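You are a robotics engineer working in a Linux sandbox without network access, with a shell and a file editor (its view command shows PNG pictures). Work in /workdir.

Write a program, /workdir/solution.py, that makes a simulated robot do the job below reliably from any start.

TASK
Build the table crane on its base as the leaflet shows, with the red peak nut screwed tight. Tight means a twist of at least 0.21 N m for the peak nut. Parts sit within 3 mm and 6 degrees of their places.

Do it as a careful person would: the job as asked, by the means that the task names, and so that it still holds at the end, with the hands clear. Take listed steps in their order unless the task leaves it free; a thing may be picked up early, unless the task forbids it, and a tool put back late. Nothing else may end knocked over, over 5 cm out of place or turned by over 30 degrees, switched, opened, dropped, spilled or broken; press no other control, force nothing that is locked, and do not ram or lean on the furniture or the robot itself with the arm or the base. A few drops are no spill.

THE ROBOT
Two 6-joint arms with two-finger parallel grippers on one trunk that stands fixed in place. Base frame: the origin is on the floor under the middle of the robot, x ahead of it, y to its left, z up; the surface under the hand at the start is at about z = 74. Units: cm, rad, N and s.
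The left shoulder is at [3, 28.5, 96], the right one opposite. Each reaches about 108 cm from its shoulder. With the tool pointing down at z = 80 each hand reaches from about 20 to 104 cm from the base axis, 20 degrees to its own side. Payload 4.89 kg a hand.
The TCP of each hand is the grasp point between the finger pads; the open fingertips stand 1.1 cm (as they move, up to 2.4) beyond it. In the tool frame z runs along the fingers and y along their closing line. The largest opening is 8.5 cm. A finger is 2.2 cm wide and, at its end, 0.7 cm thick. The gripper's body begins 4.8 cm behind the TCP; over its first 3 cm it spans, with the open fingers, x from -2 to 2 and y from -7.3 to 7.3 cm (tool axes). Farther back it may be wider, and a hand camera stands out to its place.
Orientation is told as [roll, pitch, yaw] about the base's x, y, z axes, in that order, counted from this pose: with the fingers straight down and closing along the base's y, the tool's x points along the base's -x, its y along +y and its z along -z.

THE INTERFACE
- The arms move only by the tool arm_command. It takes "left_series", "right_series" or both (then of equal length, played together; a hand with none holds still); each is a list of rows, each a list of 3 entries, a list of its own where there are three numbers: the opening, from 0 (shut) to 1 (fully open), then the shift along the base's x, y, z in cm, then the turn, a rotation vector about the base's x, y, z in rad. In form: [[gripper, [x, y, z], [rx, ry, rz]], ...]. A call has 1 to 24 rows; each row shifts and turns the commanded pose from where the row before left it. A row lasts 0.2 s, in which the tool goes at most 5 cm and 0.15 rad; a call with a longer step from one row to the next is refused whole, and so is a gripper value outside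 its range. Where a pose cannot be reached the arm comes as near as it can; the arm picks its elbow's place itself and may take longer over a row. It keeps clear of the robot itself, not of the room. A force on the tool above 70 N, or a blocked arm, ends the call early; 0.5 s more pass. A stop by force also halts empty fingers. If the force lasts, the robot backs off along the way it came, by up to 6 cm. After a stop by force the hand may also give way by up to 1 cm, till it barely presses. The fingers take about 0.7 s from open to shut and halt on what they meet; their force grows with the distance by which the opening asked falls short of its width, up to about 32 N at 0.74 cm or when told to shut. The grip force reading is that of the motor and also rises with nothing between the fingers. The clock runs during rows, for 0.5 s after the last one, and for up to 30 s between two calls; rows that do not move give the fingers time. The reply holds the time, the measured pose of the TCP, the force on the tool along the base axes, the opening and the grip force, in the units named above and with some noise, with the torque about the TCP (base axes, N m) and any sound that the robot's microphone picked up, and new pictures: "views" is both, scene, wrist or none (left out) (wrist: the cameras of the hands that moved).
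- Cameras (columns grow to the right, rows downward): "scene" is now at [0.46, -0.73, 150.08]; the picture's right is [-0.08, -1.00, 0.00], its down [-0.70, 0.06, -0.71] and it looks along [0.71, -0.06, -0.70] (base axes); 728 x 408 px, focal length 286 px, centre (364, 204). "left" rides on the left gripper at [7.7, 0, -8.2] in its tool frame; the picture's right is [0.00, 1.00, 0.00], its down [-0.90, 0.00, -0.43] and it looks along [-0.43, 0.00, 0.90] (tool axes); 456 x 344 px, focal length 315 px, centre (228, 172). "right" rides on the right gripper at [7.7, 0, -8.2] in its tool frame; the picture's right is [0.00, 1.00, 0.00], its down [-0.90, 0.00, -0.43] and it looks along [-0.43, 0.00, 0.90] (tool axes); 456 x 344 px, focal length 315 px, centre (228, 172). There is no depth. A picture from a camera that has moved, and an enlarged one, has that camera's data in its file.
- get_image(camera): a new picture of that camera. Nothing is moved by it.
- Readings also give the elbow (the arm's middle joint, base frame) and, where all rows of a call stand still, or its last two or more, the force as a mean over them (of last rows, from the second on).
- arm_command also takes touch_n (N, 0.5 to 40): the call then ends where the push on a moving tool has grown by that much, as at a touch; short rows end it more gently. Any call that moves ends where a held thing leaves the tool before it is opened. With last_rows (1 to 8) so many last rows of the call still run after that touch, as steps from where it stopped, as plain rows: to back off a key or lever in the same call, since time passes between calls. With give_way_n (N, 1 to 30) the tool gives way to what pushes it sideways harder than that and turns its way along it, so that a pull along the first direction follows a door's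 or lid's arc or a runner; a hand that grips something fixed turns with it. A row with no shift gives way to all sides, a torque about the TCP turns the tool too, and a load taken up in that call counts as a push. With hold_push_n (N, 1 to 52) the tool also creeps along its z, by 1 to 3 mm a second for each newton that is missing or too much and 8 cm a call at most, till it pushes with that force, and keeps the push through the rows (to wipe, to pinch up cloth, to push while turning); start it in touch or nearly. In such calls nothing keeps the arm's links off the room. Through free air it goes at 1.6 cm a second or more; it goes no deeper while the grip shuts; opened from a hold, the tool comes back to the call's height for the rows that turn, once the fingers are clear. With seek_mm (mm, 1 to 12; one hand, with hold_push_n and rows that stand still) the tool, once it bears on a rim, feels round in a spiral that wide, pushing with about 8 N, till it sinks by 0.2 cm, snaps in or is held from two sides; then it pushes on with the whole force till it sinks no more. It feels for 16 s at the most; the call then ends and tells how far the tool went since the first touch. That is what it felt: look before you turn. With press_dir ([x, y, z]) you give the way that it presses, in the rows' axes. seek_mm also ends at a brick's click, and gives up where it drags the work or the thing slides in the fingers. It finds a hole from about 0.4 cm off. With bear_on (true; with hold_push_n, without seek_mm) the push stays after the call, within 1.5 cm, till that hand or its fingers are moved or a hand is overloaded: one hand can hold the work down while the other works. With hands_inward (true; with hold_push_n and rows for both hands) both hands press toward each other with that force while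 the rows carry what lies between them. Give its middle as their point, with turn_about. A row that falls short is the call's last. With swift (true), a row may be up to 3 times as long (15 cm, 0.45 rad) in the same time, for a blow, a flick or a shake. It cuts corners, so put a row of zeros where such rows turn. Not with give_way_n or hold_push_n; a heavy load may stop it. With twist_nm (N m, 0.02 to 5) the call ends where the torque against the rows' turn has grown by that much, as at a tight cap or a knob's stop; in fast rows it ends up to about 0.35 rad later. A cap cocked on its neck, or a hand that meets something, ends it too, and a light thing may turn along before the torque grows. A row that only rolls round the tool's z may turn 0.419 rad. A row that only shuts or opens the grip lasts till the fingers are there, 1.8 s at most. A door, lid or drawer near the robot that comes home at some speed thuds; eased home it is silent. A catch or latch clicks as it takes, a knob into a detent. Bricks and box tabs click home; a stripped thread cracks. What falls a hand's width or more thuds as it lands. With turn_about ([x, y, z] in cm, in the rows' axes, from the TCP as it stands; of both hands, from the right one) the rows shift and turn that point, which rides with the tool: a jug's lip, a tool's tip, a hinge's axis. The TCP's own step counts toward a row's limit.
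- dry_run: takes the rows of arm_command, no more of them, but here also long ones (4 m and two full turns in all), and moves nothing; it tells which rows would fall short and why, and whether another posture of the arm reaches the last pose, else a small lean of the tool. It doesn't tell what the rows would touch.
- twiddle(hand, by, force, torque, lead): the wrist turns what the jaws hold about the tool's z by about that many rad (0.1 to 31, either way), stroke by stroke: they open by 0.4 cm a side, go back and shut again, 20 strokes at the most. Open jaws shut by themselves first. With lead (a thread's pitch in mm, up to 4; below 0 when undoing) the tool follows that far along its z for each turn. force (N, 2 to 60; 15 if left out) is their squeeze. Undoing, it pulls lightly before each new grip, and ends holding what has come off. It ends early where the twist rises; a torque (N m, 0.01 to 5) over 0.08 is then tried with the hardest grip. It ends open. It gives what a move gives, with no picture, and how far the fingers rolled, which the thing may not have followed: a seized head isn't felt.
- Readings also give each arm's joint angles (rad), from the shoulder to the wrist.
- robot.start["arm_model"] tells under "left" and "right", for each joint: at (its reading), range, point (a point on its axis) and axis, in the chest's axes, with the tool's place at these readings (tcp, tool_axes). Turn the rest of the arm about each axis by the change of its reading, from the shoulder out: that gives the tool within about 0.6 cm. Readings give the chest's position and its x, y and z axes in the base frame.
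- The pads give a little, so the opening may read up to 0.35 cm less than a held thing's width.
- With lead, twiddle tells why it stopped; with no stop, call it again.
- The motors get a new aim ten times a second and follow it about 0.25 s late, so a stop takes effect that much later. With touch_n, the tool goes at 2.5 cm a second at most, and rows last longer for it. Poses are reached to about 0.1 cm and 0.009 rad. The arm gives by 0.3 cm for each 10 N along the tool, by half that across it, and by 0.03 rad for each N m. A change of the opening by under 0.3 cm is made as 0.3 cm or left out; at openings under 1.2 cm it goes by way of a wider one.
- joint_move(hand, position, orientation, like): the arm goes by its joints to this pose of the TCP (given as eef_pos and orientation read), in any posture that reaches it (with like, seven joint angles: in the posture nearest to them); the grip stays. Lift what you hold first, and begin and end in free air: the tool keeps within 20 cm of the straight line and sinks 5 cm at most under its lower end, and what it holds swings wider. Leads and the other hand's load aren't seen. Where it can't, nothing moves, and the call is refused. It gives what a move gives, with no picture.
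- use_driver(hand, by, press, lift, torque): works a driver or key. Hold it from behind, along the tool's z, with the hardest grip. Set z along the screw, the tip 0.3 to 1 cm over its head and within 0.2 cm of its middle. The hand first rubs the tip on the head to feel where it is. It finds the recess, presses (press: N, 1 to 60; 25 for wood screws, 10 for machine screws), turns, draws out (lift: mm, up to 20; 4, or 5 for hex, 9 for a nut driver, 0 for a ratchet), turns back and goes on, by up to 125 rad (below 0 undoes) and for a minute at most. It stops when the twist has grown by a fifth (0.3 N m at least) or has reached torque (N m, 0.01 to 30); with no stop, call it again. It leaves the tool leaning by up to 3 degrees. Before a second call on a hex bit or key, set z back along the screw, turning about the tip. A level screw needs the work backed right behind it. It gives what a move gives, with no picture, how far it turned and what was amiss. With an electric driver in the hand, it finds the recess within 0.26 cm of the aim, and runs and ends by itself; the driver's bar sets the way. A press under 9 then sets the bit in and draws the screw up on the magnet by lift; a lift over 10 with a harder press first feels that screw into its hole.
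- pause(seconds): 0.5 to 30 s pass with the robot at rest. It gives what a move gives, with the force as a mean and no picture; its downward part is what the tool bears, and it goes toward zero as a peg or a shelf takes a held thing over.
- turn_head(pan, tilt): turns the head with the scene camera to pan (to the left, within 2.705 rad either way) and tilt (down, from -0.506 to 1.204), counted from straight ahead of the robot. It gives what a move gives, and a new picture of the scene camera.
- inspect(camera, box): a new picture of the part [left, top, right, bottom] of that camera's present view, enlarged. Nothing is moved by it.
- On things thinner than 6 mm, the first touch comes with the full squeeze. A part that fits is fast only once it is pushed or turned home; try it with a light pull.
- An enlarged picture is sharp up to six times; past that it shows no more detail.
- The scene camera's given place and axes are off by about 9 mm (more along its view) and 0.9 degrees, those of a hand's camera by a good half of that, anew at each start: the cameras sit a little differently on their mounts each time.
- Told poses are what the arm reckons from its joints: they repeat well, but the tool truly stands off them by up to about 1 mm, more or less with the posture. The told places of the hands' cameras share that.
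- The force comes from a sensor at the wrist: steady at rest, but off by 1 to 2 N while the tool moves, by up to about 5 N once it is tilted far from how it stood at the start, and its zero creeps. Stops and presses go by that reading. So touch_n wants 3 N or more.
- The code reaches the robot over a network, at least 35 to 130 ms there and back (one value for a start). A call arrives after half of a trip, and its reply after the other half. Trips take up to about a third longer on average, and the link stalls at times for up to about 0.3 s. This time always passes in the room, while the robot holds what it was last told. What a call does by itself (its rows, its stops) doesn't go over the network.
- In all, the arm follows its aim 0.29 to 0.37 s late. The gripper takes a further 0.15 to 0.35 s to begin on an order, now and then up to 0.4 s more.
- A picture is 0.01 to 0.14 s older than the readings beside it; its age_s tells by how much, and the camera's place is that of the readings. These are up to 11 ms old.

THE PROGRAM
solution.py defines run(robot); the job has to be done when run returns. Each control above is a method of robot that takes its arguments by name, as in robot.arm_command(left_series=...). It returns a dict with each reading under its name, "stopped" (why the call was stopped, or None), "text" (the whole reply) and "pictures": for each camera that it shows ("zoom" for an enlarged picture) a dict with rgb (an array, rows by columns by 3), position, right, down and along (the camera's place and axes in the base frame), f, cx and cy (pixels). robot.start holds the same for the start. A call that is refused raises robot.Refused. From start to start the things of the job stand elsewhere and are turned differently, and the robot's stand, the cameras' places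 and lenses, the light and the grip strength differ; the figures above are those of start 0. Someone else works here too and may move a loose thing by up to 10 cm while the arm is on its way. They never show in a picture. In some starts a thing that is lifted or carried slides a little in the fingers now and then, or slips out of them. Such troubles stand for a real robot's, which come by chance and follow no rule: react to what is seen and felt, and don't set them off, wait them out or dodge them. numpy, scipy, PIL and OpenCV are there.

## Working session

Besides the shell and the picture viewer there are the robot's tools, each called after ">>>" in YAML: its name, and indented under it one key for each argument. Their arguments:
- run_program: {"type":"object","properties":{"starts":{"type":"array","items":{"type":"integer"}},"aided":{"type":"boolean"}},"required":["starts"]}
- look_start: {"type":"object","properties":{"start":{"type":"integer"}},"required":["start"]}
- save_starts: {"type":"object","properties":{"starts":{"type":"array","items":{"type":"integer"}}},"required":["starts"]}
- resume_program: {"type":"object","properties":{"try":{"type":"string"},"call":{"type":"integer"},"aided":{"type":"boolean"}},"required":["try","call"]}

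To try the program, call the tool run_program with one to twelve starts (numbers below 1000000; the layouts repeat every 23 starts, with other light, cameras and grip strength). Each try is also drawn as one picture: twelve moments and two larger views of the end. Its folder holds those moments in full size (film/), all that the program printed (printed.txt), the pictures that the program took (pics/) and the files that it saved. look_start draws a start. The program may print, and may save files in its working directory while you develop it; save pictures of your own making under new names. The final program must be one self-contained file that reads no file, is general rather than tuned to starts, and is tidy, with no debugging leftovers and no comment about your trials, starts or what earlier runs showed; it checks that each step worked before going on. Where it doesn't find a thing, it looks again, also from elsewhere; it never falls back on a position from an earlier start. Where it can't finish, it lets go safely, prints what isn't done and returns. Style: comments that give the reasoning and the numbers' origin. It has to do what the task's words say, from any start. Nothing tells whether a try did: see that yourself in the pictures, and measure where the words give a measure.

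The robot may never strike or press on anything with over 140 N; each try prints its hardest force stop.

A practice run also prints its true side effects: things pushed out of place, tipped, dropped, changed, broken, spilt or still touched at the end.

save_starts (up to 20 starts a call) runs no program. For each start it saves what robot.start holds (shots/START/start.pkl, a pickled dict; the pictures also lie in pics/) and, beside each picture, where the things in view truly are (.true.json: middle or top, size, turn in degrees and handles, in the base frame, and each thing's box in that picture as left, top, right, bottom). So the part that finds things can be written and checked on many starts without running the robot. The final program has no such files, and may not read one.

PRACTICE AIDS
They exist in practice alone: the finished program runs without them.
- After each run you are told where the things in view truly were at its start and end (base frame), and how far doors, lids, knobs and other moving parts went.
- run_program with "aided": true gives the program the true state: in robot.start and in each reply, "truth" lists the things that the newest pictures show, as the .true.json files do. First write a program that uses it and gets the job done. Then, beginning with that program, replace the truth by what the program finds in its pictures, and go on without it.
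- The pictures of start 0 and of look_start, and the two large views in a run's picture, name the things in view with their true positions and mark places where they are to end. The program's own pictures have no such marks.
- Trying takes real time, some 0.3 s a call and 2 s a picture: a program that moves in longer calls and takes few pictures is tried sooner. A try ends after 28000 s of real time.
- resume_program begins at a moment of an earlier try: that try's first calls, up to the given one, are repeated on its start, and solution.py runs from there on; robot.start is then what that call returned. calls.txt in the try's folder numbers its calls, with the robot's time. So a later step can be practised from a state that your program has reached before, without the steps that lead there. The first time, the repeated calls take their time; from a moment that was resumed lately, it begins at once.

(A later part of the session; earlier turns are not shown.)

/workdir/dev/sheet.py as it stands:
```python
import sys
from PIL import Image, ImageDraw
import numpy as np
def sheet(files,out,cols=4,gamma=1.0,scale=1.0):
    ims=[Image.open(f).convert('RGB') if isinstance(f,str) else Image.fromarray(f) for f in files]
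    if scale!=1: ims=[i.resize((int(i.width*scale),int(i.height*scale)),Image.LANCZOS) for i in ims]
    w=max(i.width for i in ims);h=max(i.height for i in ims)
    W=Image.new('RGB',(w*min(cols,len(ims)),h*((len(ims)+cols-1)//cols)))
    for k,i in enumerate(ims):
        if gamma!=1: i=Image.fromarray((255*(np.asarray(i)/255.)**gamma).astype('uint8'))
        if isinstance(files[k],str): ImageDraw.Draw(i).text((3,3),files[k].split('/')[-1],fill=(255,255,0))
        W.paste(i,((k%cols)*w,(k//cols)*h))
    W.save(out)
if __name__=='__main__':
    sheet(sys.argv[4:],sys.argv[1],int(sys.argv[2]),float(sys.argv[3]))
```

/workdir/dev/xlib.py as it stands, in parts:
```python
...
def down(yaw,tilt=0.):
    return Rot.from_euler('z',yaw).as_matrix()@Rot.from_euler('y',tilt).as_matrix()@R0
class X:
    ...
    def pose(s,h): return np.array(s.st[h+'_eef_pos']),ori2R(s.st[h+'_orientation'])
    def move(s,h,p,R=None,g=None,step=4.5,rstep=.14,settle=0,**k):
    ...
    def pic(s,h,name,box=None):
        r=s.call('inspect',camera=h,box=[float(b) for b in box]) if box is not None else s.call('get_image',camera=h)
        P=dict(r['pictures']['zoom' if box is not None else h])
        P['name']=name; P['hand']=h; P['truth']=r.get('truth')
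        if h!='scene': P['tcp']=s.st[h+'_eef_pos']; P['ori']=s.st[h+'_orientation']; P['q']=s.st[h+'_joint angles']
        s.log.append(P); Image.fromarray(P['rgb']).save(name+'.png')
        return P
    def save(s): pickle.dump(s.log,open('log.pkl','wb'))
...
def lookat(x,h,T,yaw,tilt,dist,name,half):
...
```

View /workdir/pics/s_deck.png

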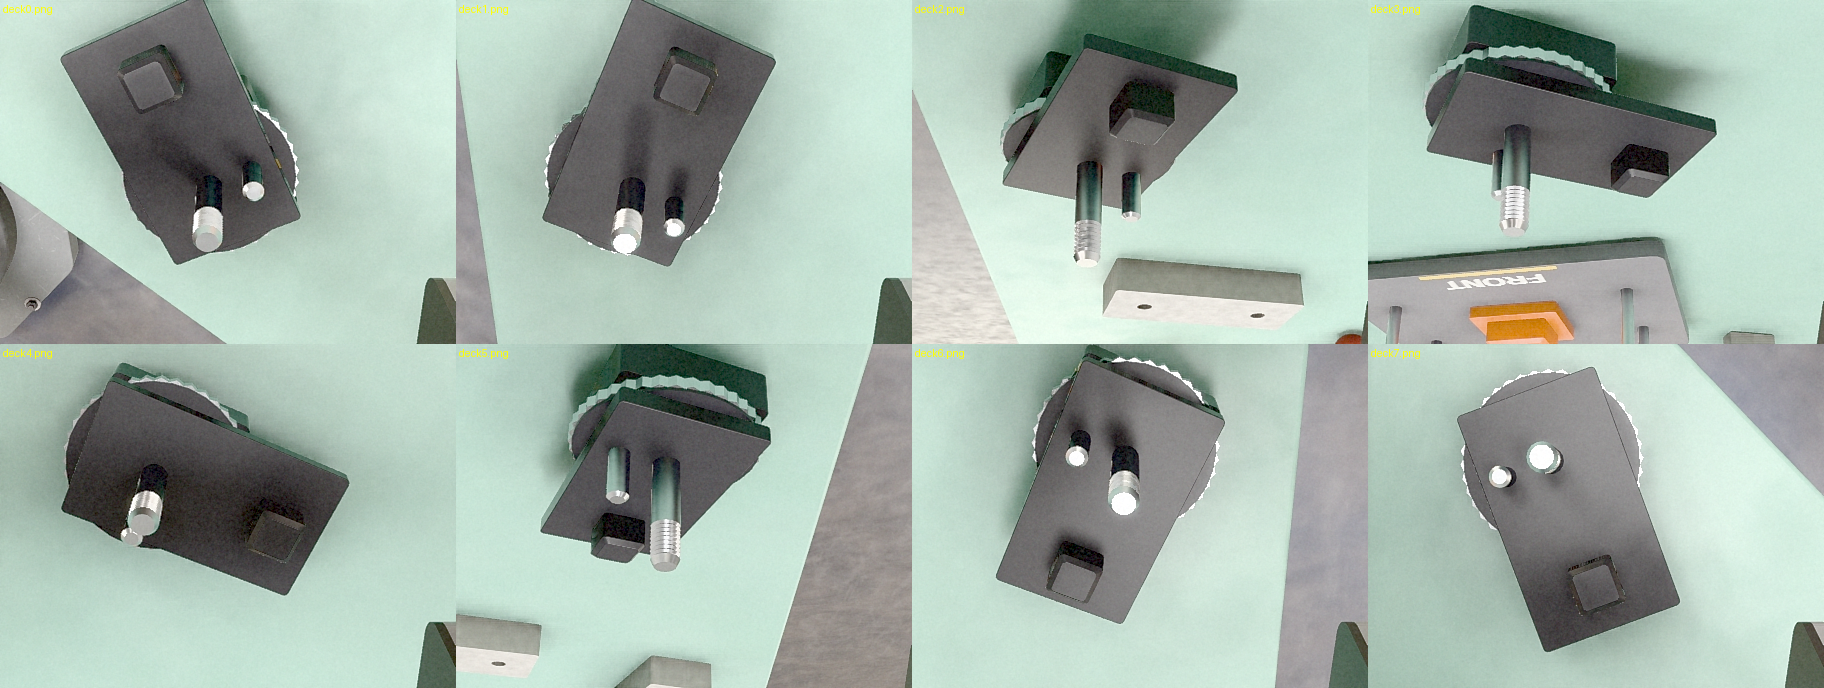

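View /workdir/pics/s_nut.png

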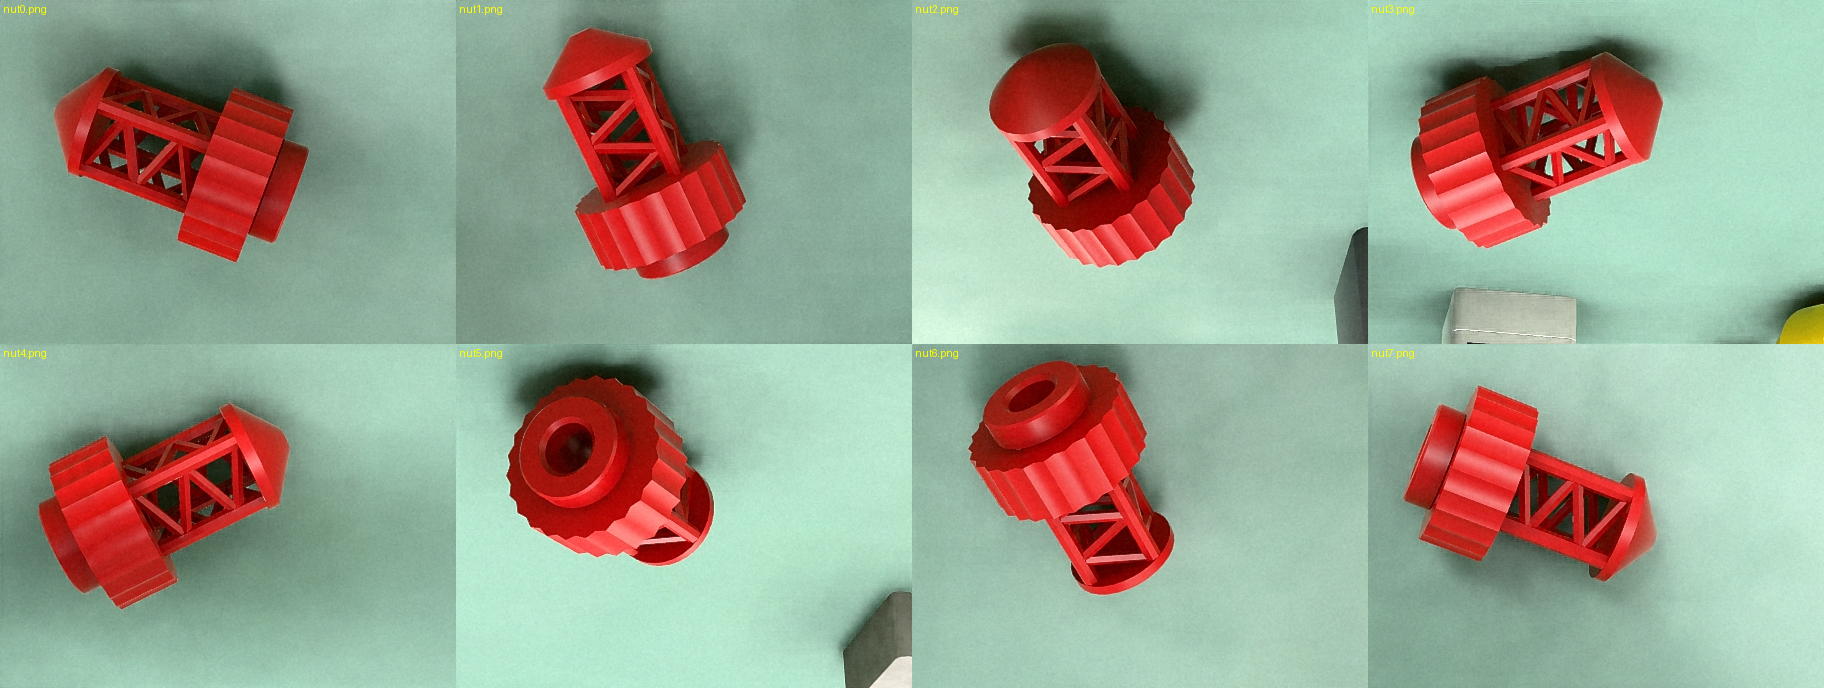

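View /workdir/pics/s_hook.png

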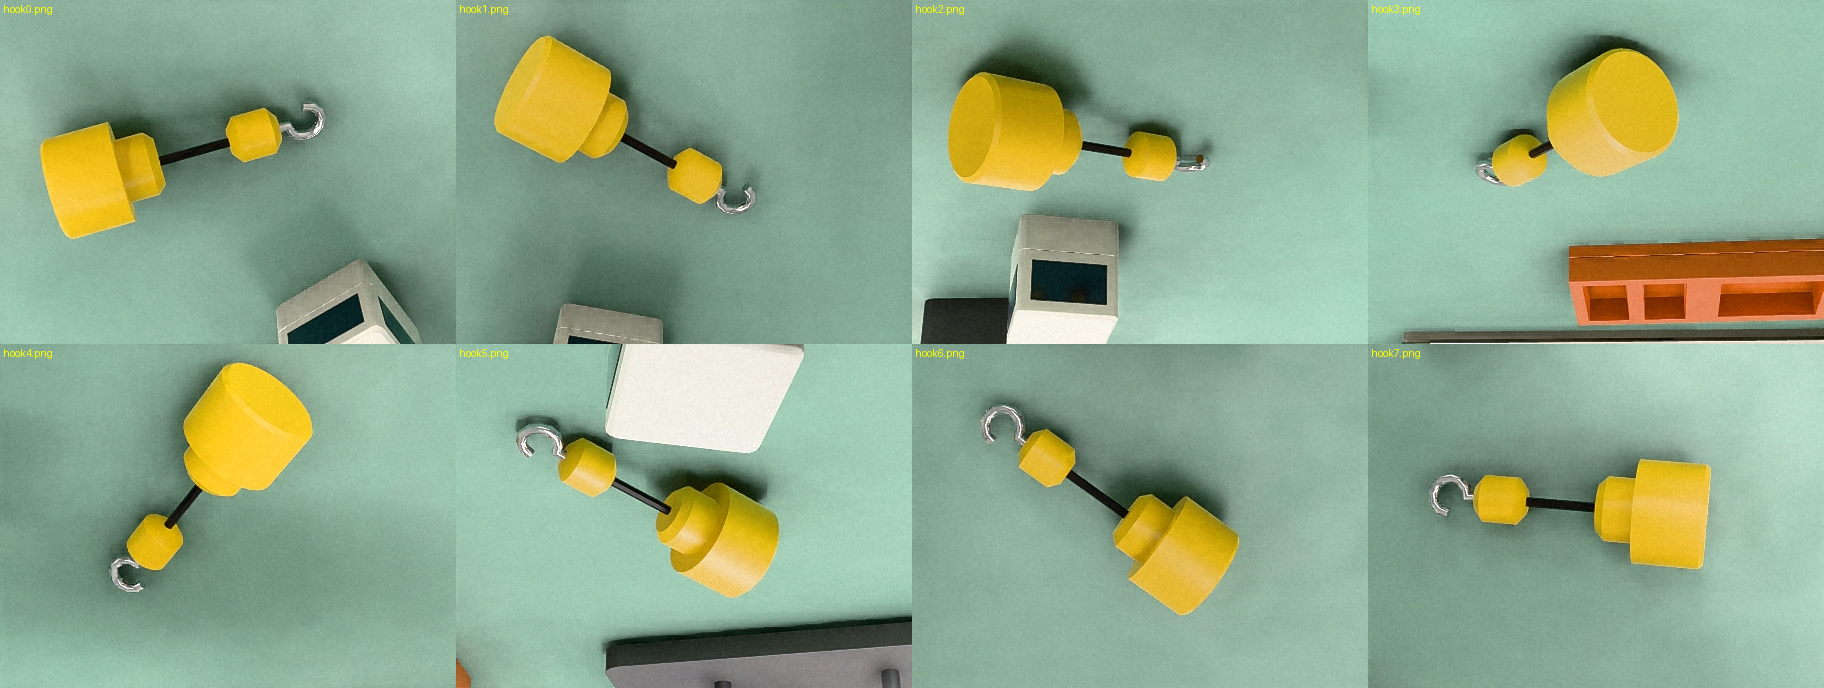

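View /workdir/pics/s_cab.png

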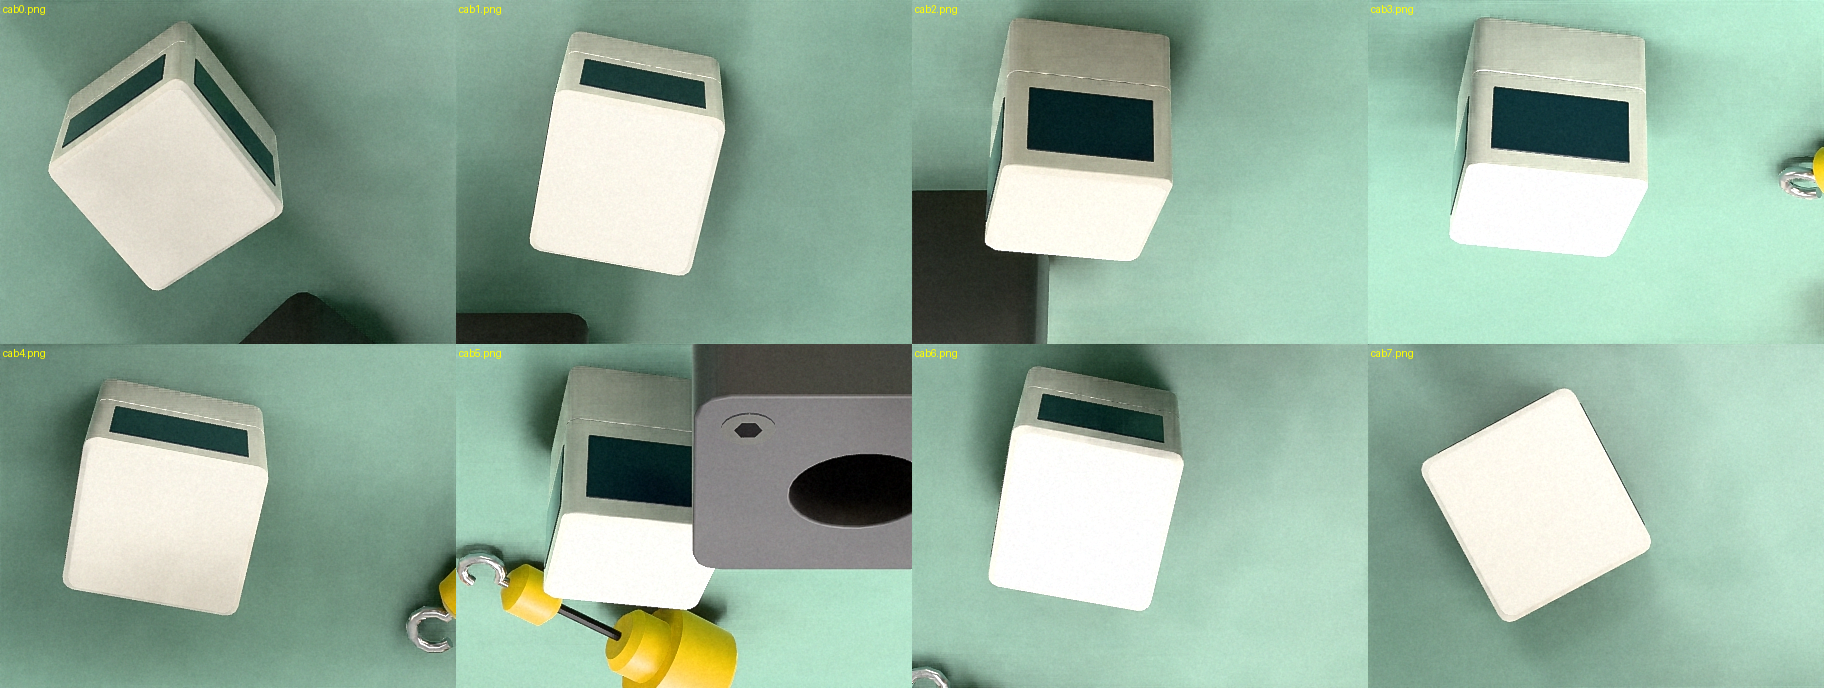

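View /workdir/pics/s_mast.png

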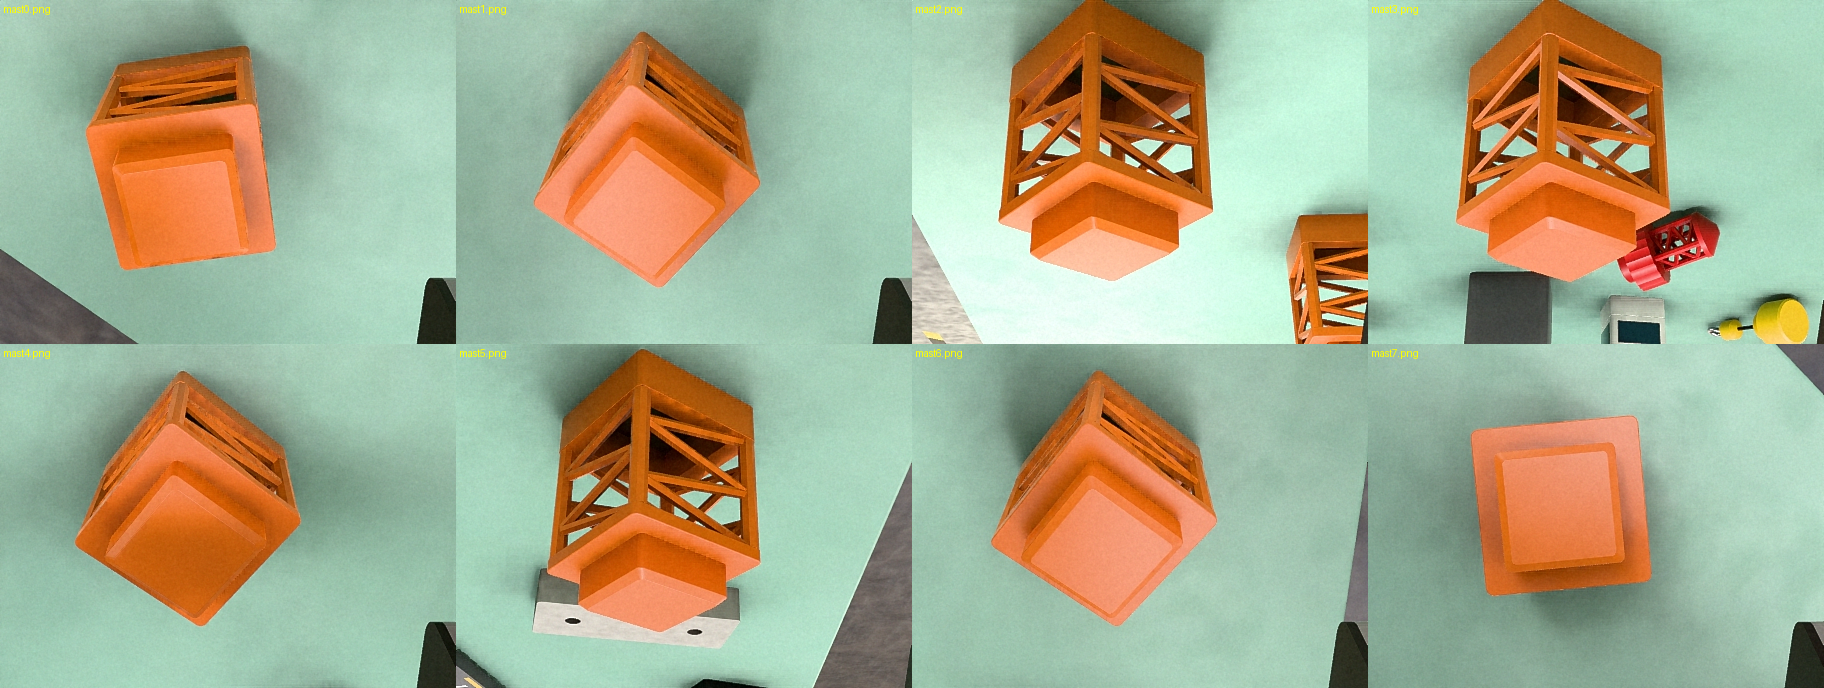

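View /workdir/pics/s_base.png

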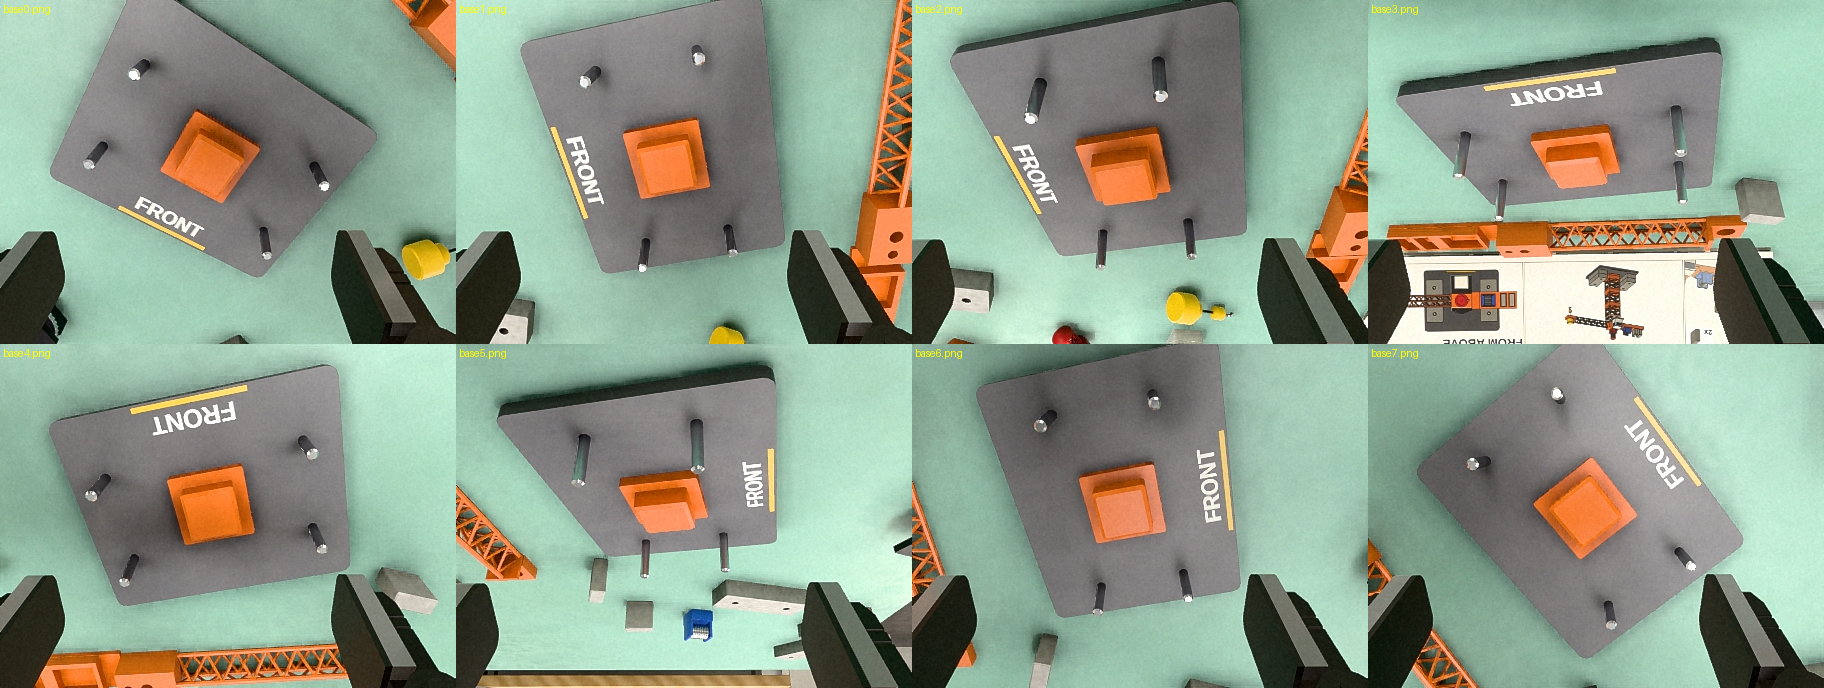

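View /workdir/pics/s_winch.png

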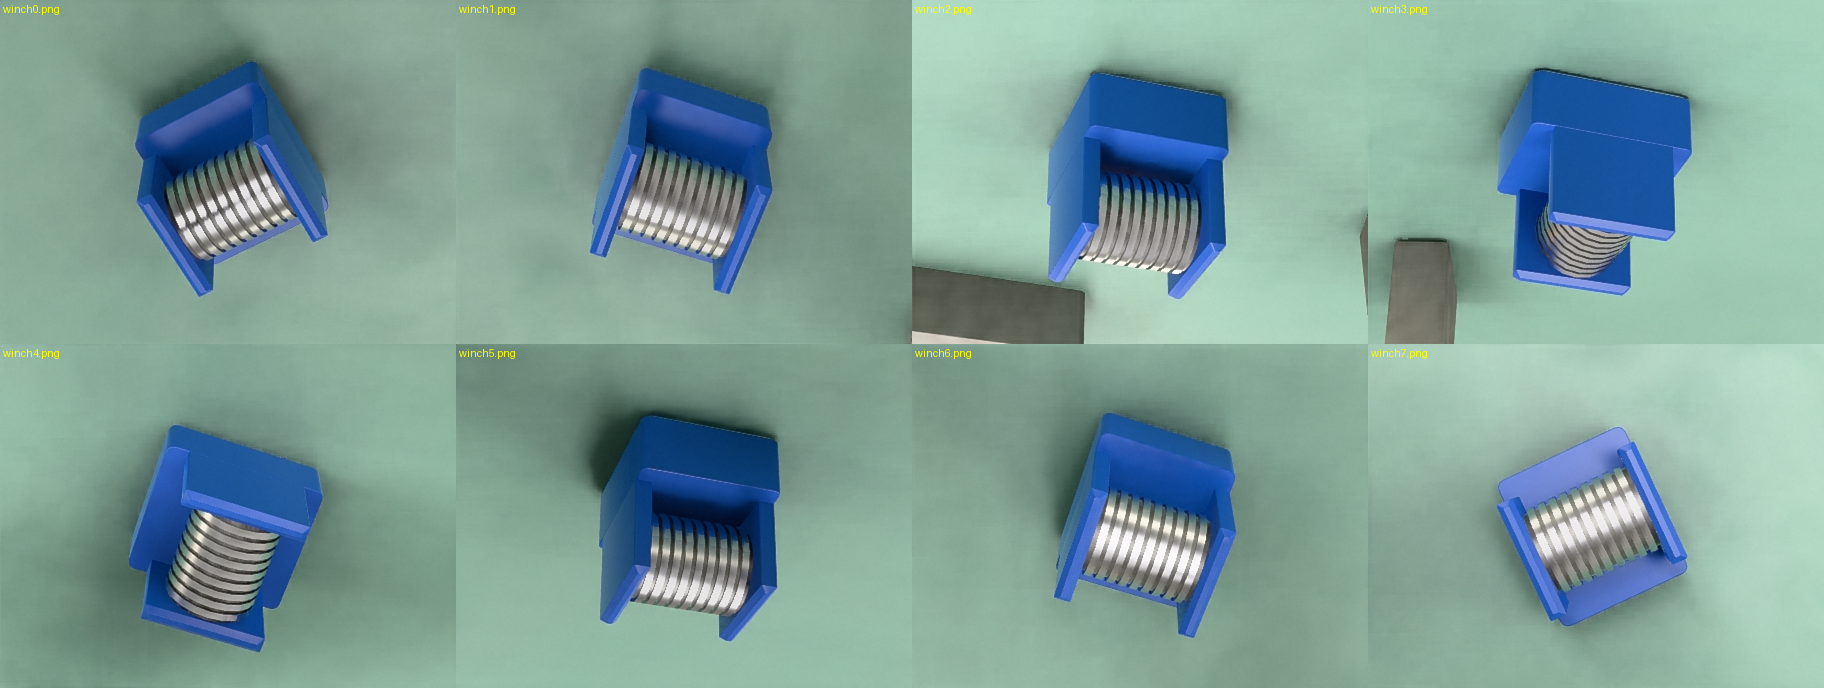

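```bash
cd /workdir; R=runs/005_start1; python3 dev/sheet.py pics/s_misc.png 4 0.85 $R/stand{0,3,4,7}.png $R/cw{0,2,3,4}.png $R/slab{0,3,4,7}.png
```

```text
(no output)
```

View /workdir/pics/s_misc.png

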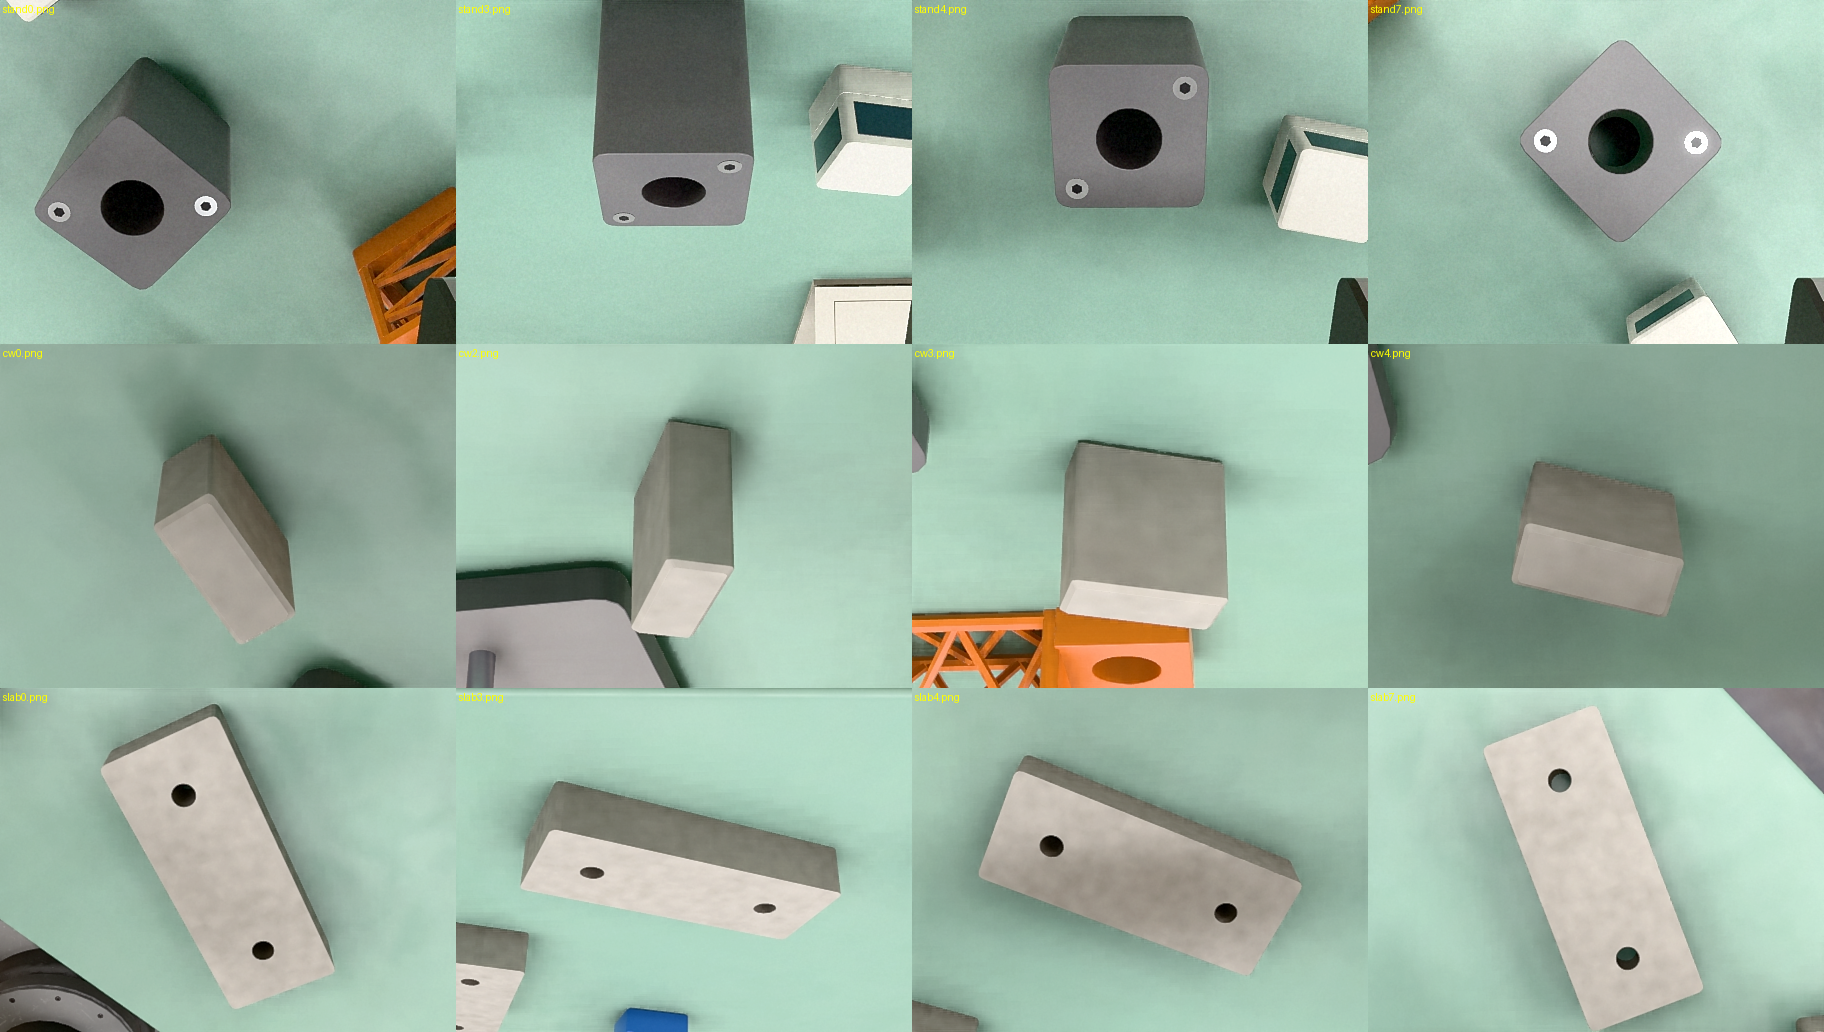

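```bash
cd /workdir; cat > solution.py <<'E'
import sys,os; sys.path.insert(0,'/workdir/dev')
from xlib import *
def run(robot):
    x=X(robot)
    T={}
    for t in robot.start['truth']: T.setdefault(t['name'],[]).append(t)
    def tour(h,c,nm,half,dist=20):
        c=np.array(c,float)
        p,R=x.pose(h); x.move(h,[p[0],p[1],max(p[2],92)]); x.move(h,[c[0],c[1],92],down(0))
        for i,(yaw,tilt) in enumerate([(-1.57,0),(-1.2,-.5),(0,-.6),(0,0),(1.57,0),(0.8,0)]):
            lookat(x,h,c,yaw,tilt,dist+(3 if tilt<0 else 0),f'{nm}{i}',half)
        x.save()
    x.move('left',[55,45,105],down(0))
    j=T['crane jib'][0]; a=np.radians(j['yaw']); u=np.array([np.cos(a),np.sin(a),0])
    for k,s in enumerate([-10.5,-3.5,5,13]):
        tour('right',np.array(j['centre'])+s*u,f'jib{k}_',5)
    c=T['crane cab'][0]['centre']
    for i,y in enumerate([-2.6,-1,0.5,2.2]): lookat(x,'right',c,y,0,22,f'cab{i}',3)
    x.move('right',[85,-14,100],down(0,-0.6))
    P=x.pic('right','lf')
    x.move('right',[92,-14,90],down(0,-0.9))
    P=x.pic('right','lf2')
    for i,(u,v) in enumerate([(0,0),(152,0),(304,0),(0,115),(152,115),(304,115)]):
        x.pic('right',f'lfz{i}',[u,v,u+152,v+115])
    x.move('right',[60,-14,100],down(0))
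    # gripper seen from the other hand
    x.move('left',[60,35,108],Rot.from_euler('x',-1.2).as_matrix()@down(1.57)if 0 else down(-1.57,-1.0))
    x.move('right',[60,0,102],down(0))
    x.pic('left','g0')
    x.move('right',[60,0,102],down(1.57))
    x.pic('left','g1')
    x.move('right',[60,0,102],down(1.57),g=0.45,settle=5)
    x.pic('left','g2')
    x.move('right',[60,0,102],down(1.57),g=0.0,settle=5)
    x.pic('left','g3')
    x.save()
E
```

```text
(no output)
```

>>> run_program:
  starts: [19]
  aided: true

```text
start 19: the program ran to its end; ended at 104 s after 86 calls; force stops 0; side effects: none; picture: runs/006_start19/film.png
truly, at the start (base frame, cm): crane base middle [78.2, -4.3, 75.9], turned -92.0 degrees; ballast slab middle [66.5, 40.5, 74.8], turned -144.0 degrees; ballast slab middle [78.7, 18.2, 74.8], turned 141.0 degrees; ballast slab middle [78.2, 39.3, 74.8], turned -1.0 degrees; ballast slab middle [90.4, 21.7, 74.8], turned 99.0 degrees; mast section middle [61.8, -19.2, 77.3], turned 85.0 degrees; mast section middle [72.5, -37.3, 77.3], turned -174.0 degrees; mast section middle [64.0, -27.5, 77.3], turned 85.0 degrees; slewing deck middle [74.9, -18.6, 76.7], turned -76.0 degrees; crane jib middle [93.9, -12.2, 75.1], turned -90.0 degrees; crane cab middle [61.0, -1.1, 75.5], turned 36.0 degrees; counterweight middle [94.2, 33.0, 75.5], turned 64.0 degrees; counterweight middle [63.1, 31.8, 75.5], turned 49.0 degrees; crane winch middle [78.8, 29.2, 75.5], turned 142.0 degrees; hook block middle [62.0, -8.9, 74.9], turned 11.0 degrees; peak nut middle [87.4, -21.5, 75.3], turned 143.0 degrees
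truly, at the end (base frame, cm): crane base middle [78.2, -4.3, 75.9], turned -92.0 degrees; ballast slab middle [66.5, 40.5, 74.8], turned -144.0 degrees; ballast slab middle [78.7, 18.2, 74.8], turned 141.0 degrees; ballast slab middle [78.2, 39.3, 74.8], turned -1.0 degrees; ballast slab middle [90.4, 21.7, 74.8], turned 99.0 degrees; mast section middle [61.8, -19.2, 77.3], turned 85.0 degrees; mast section middle [72.5, -37.3, 77.3], turned -174.0 degrees; mast section middle [64.0, -27.5, 77.3], turned 85.0 degrees; slewing deck middle [74.9, -18.6, 76.7], turned -76.0 degrees; crane jib middle [93.9, -12.2, 75.1], turned -90.0 degrees; crane cab middle [61.0, -1.1, 75.5], turned 36.0 degrees; counterweight middle [94.2, 33.0, 75.5], turned 64.0 degrees; counterweight middle [63.1, 31.8, 75.5], turned 49.0 degrees; crane winch middle [78.8, 29.2, 75.5], turned 142.0 degrees; hook block middle [62.0, -8.9, 74.9], turned 11.0 degrees; peak nut middle [87.4, -21.5, 75.3], turned 143.0 degrees
ight [ 93.9  -16.27  85.02] err [-0.09  0.04 -0.02] [ 0.    -0.003  0.003] t 32.7 real 3.6
move right [91.   -9.75 85.12] err [-0.01  0.04  0.01] [ 0.     0.002 -0.002] t 34.7 real 2.1
move right [ 84.94 -17.2   84.27] err [0.07 0.04 0.03] [ 0.003 -0.002  0.004] t 37.6 real 2.7
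move right [ 92.97 -17.2   85.02] err [-0.03 -0.05 -0.16] [-0.     0.005  0.001] t 39.6 real 1.8
move right [ 93.9  -18.13  85.02] err [0.07 0.07 0.12] [ 0.004 -0.003 -0.003] t 43.0 real 2.8
move right [ 93.25 -17.87  85.02] err [-0.04 -0.   -0.08] [ 0.    -0.006  0.001] t 45.3 real 1.9
move right [ 93.21 -17.87  92.  ] err [-0.18 -0.07 -0.08] [ 0.001 -0.001  0.002] t 46.7 real 1.2
move right [ 93.9 -25.2  92. ] err [0.23 0.02 0.12] [ 0.002  0.005 -0.002] t 48.8 real 2.0
move right [ 93.9  -24.27  85.02] err [-0.02  0.04 -0.07] [-0.002  0.003 -0.002] t 52.0 real 3.0
move right [ 91.   -17.75  85.12] err [-0.05  0.08  0.04] [ 0.003 -0.002 -0.002] t 54.1 real 1.6
move right [ 84.94 -25.2   84.27] err [-0.02 -0.03  0.01] [ 0.002 -0.002  0.004] t 56.9 real 1.8
move right [ 92.97 -25.2   85.02] err [-0.01 -0.01 -0.04] [-0.005  0.001  0.004] t 59.0 real 1.3
move right [ 93.9  -26.13  85.02] err [ 0.   -0.04 -0.08] [ 0.     0.005 -0.001] t 62.5 real 1.8
move right [ 93.25 -25.87  85.02] err [0.04 0.04 0.02] [-0.006  0.003 -0.001] t 64.7 real 1.1
move right [ 93.29 -25.83  87.04] err [ 0.02 -0.05 -0.06] [-0.004 -0.     0.001] t 68.2 real 1.6
move right [62.53 -0.18 87.22] err [-0.13  0.03  0.04] [-0.001  0.002 -0.002] t 71.7 real 2.3
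move right [60.04  0.4  87.22] err [0.03 0.09 0.02] [-0.003 -0.002  0.   ] t 75.2 real 1.7
move right [59.43 -1.96 87.22] err [-0.    0.05  0.02] [ 0.004  0.    -0.003] t 78.4 real 1.6
move right [62.05 -2.54 87.22] err [-0.07 -0.06  0.01] [-0.002 -0.005  0.004] t 82.0 real 1.8
move right [ 85 -14 100] err [-0.03 -0.01  0.03] [-0.002 -0.002  0.002] t 86.3 real 2.1
move right [ 92 -14  90] err [-0.07  0.    0.01] [0.006 0.003 0.002] t 87.9 real 0.8
move right [ 60 -14 100] err [ 0.05  0.02 -0.03] [-0.004 -0.009  0.004] t 91.4 real 2.7
move left [ 60  35 108] err [0.06 0.   0.01] [-0.002 -0.001  0.003] t 94.8 real 3.8
move right [ 60   0 102] err [-0.08  0.04  0.  ] [-0.003 -0.002  0.002] t 96.4 real 2.5
move right [ 60   0 102] err [ 0.09  0.01 -0.04] [-0.003  0.     0.001] t 99.6 real 3.2
move right [ 60   0 102] err [0.02 0.   0.04] [-0.003  0.002 -0.001] t 101.7 real 2.0
move right [ 60   0 102] err [ 0.02  0.02 -0.06] [ 0.005  0.002 -0.001] t 103.7 real 1.9
```

```bash
cd /workdir; R=runs/006_start19; python3 dev/sheet.py pics/s_jib.png 4 1 $R/jib0_{0,2,3,4}.png $R/jib1_{0,2,3,4}.png $R/jib3_{0,2,3,4}.png; python3 dev/sheet.py pics/s_g.png 4 0.6 $R/g?.png $R/cab?.png $R/lf.png $R/lf2.png
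```

```text
(no output)
```

View /workdir/pics/s_jib.png

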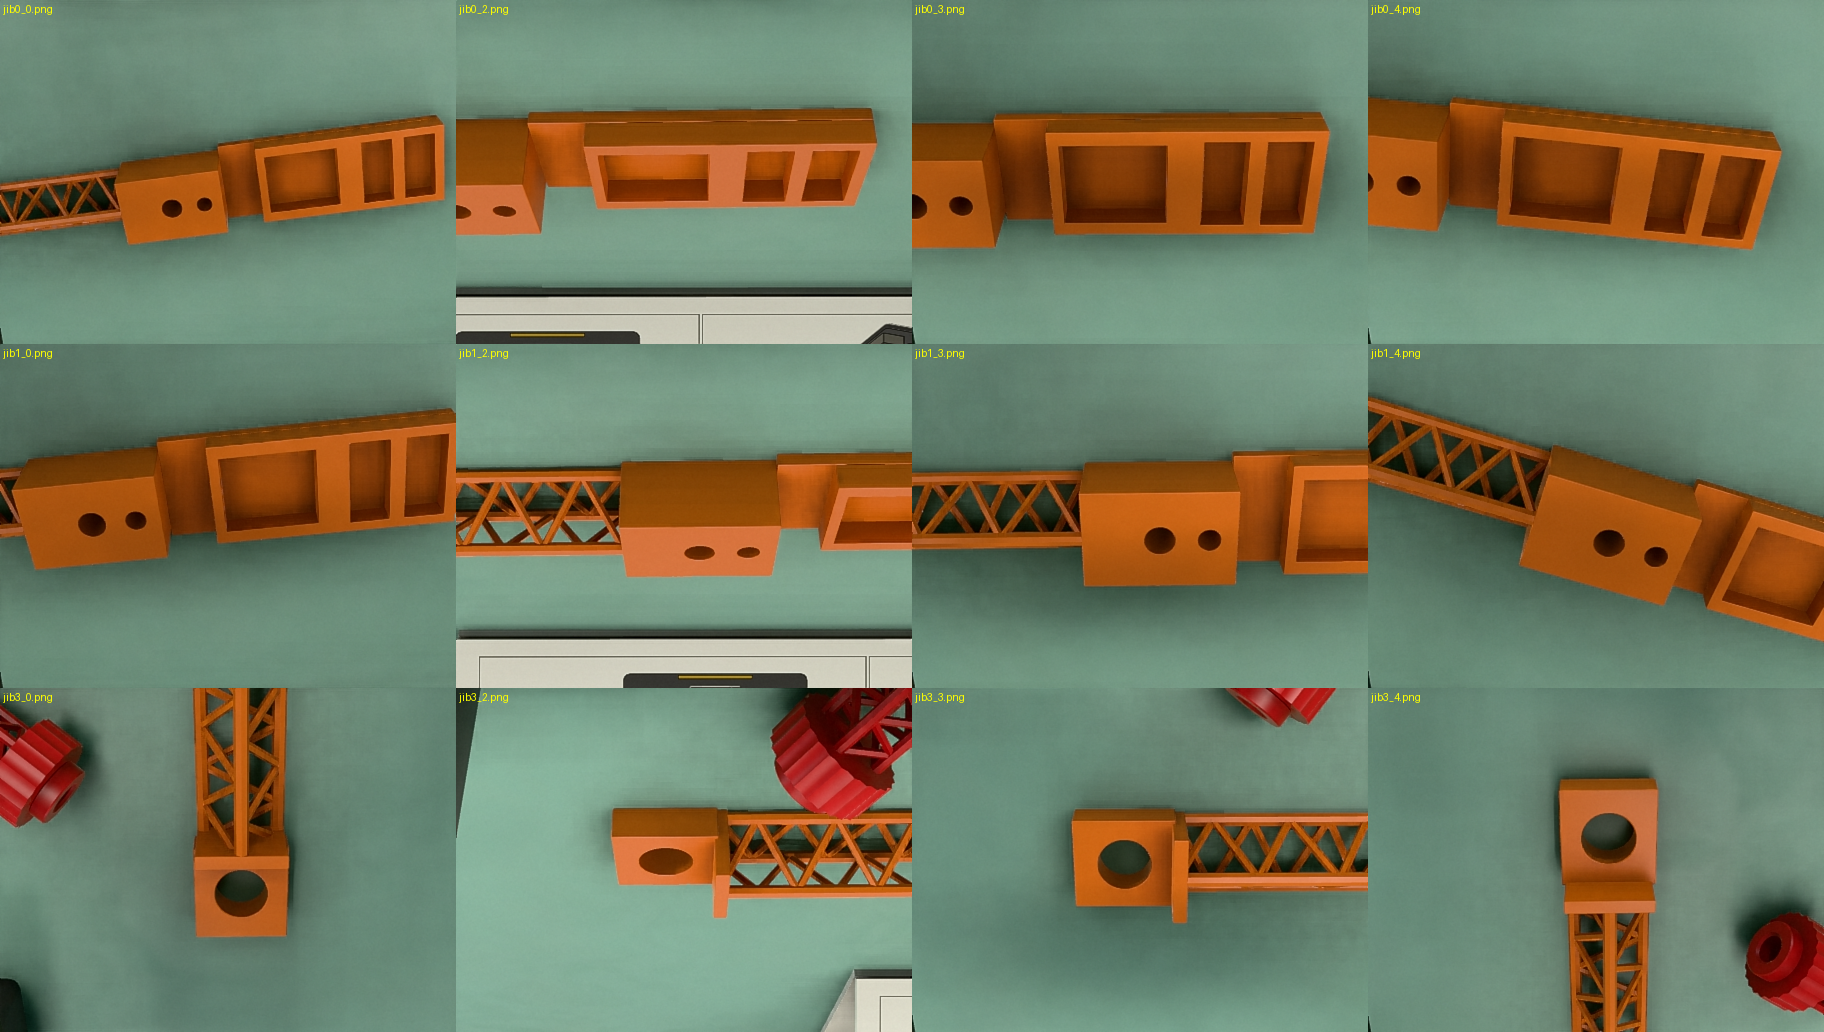

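View /workdir/pics/s_g.png

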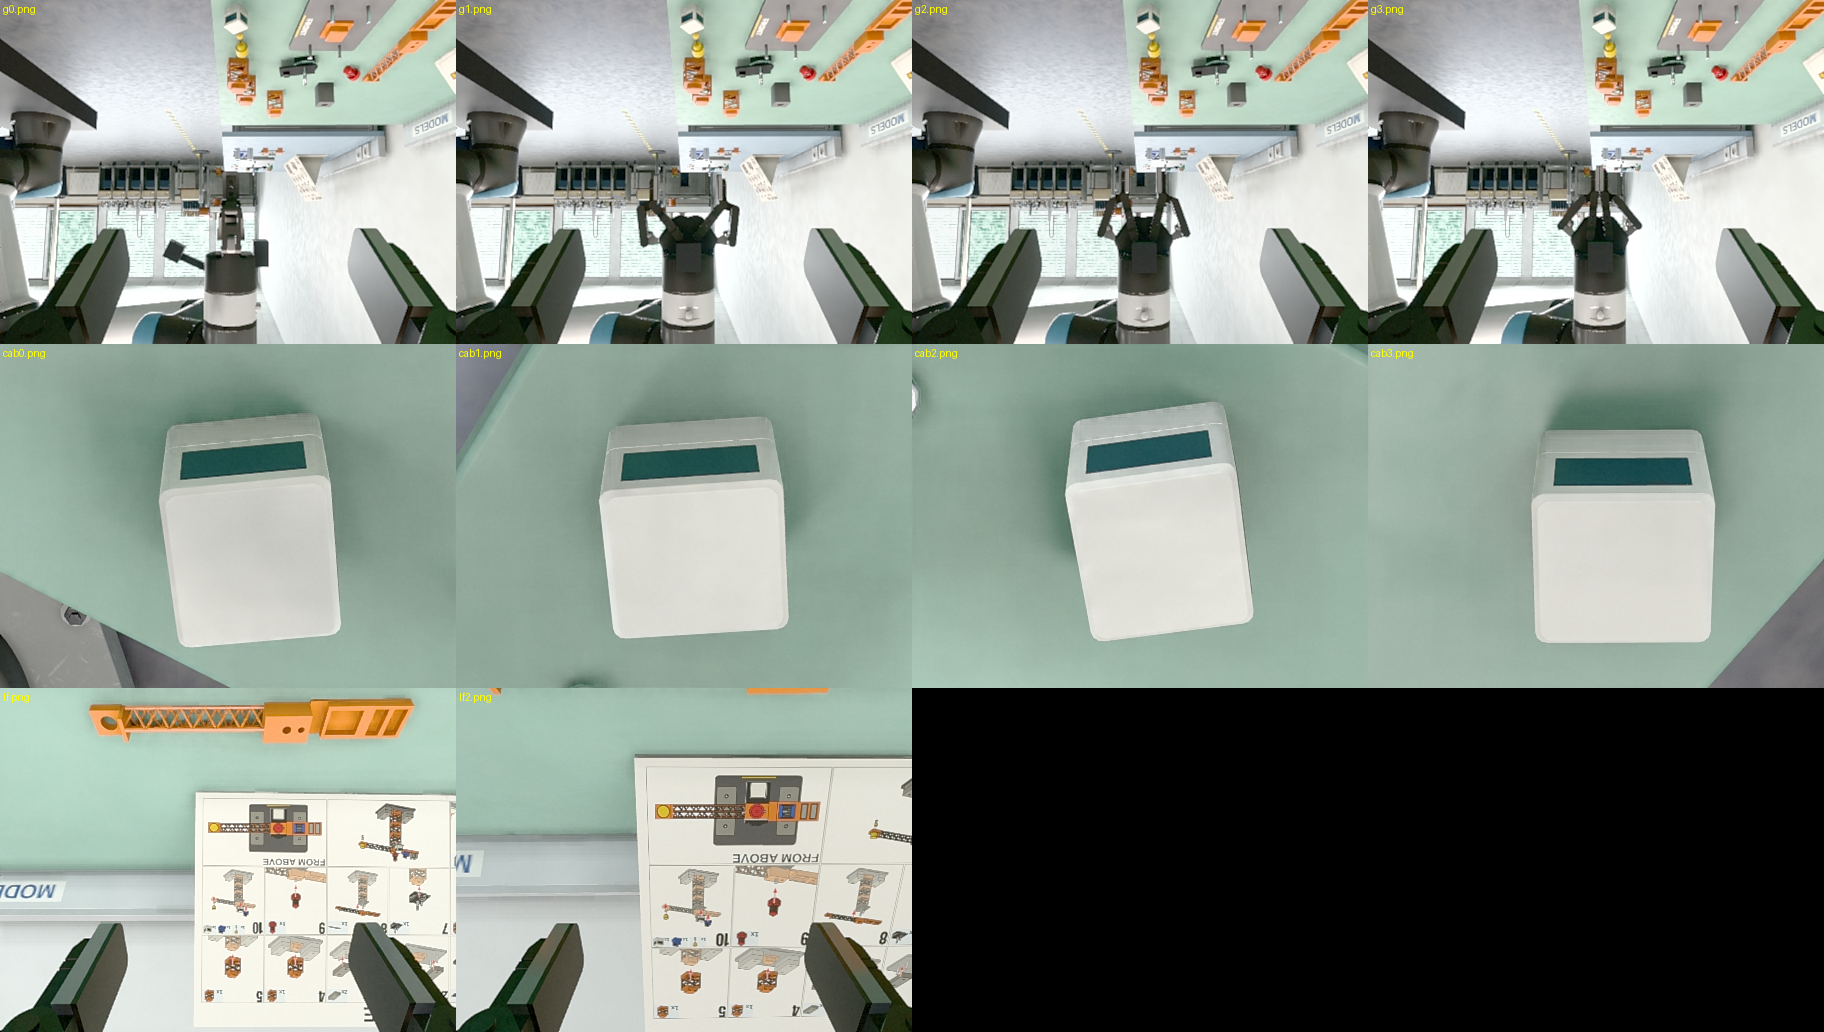

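```bash
cd /workdir; R=runs/006_start19; python3 - <<'E'
from PIL import Image
R='runs/006_start19/'
W=Image.new('RGB',(456*2,344*2))
for i,k in enumerate([1,2,4,5]): W.paste(Image.open(R+f'lfz{k}.png'),((i%2)*456,(i//2)*344))
W.rotate(180).resize((1368,1032),Image.LANCZOS).crop((0,200,1368,850)).save('pics/lf.png')
E
```

```text
(no output)
```

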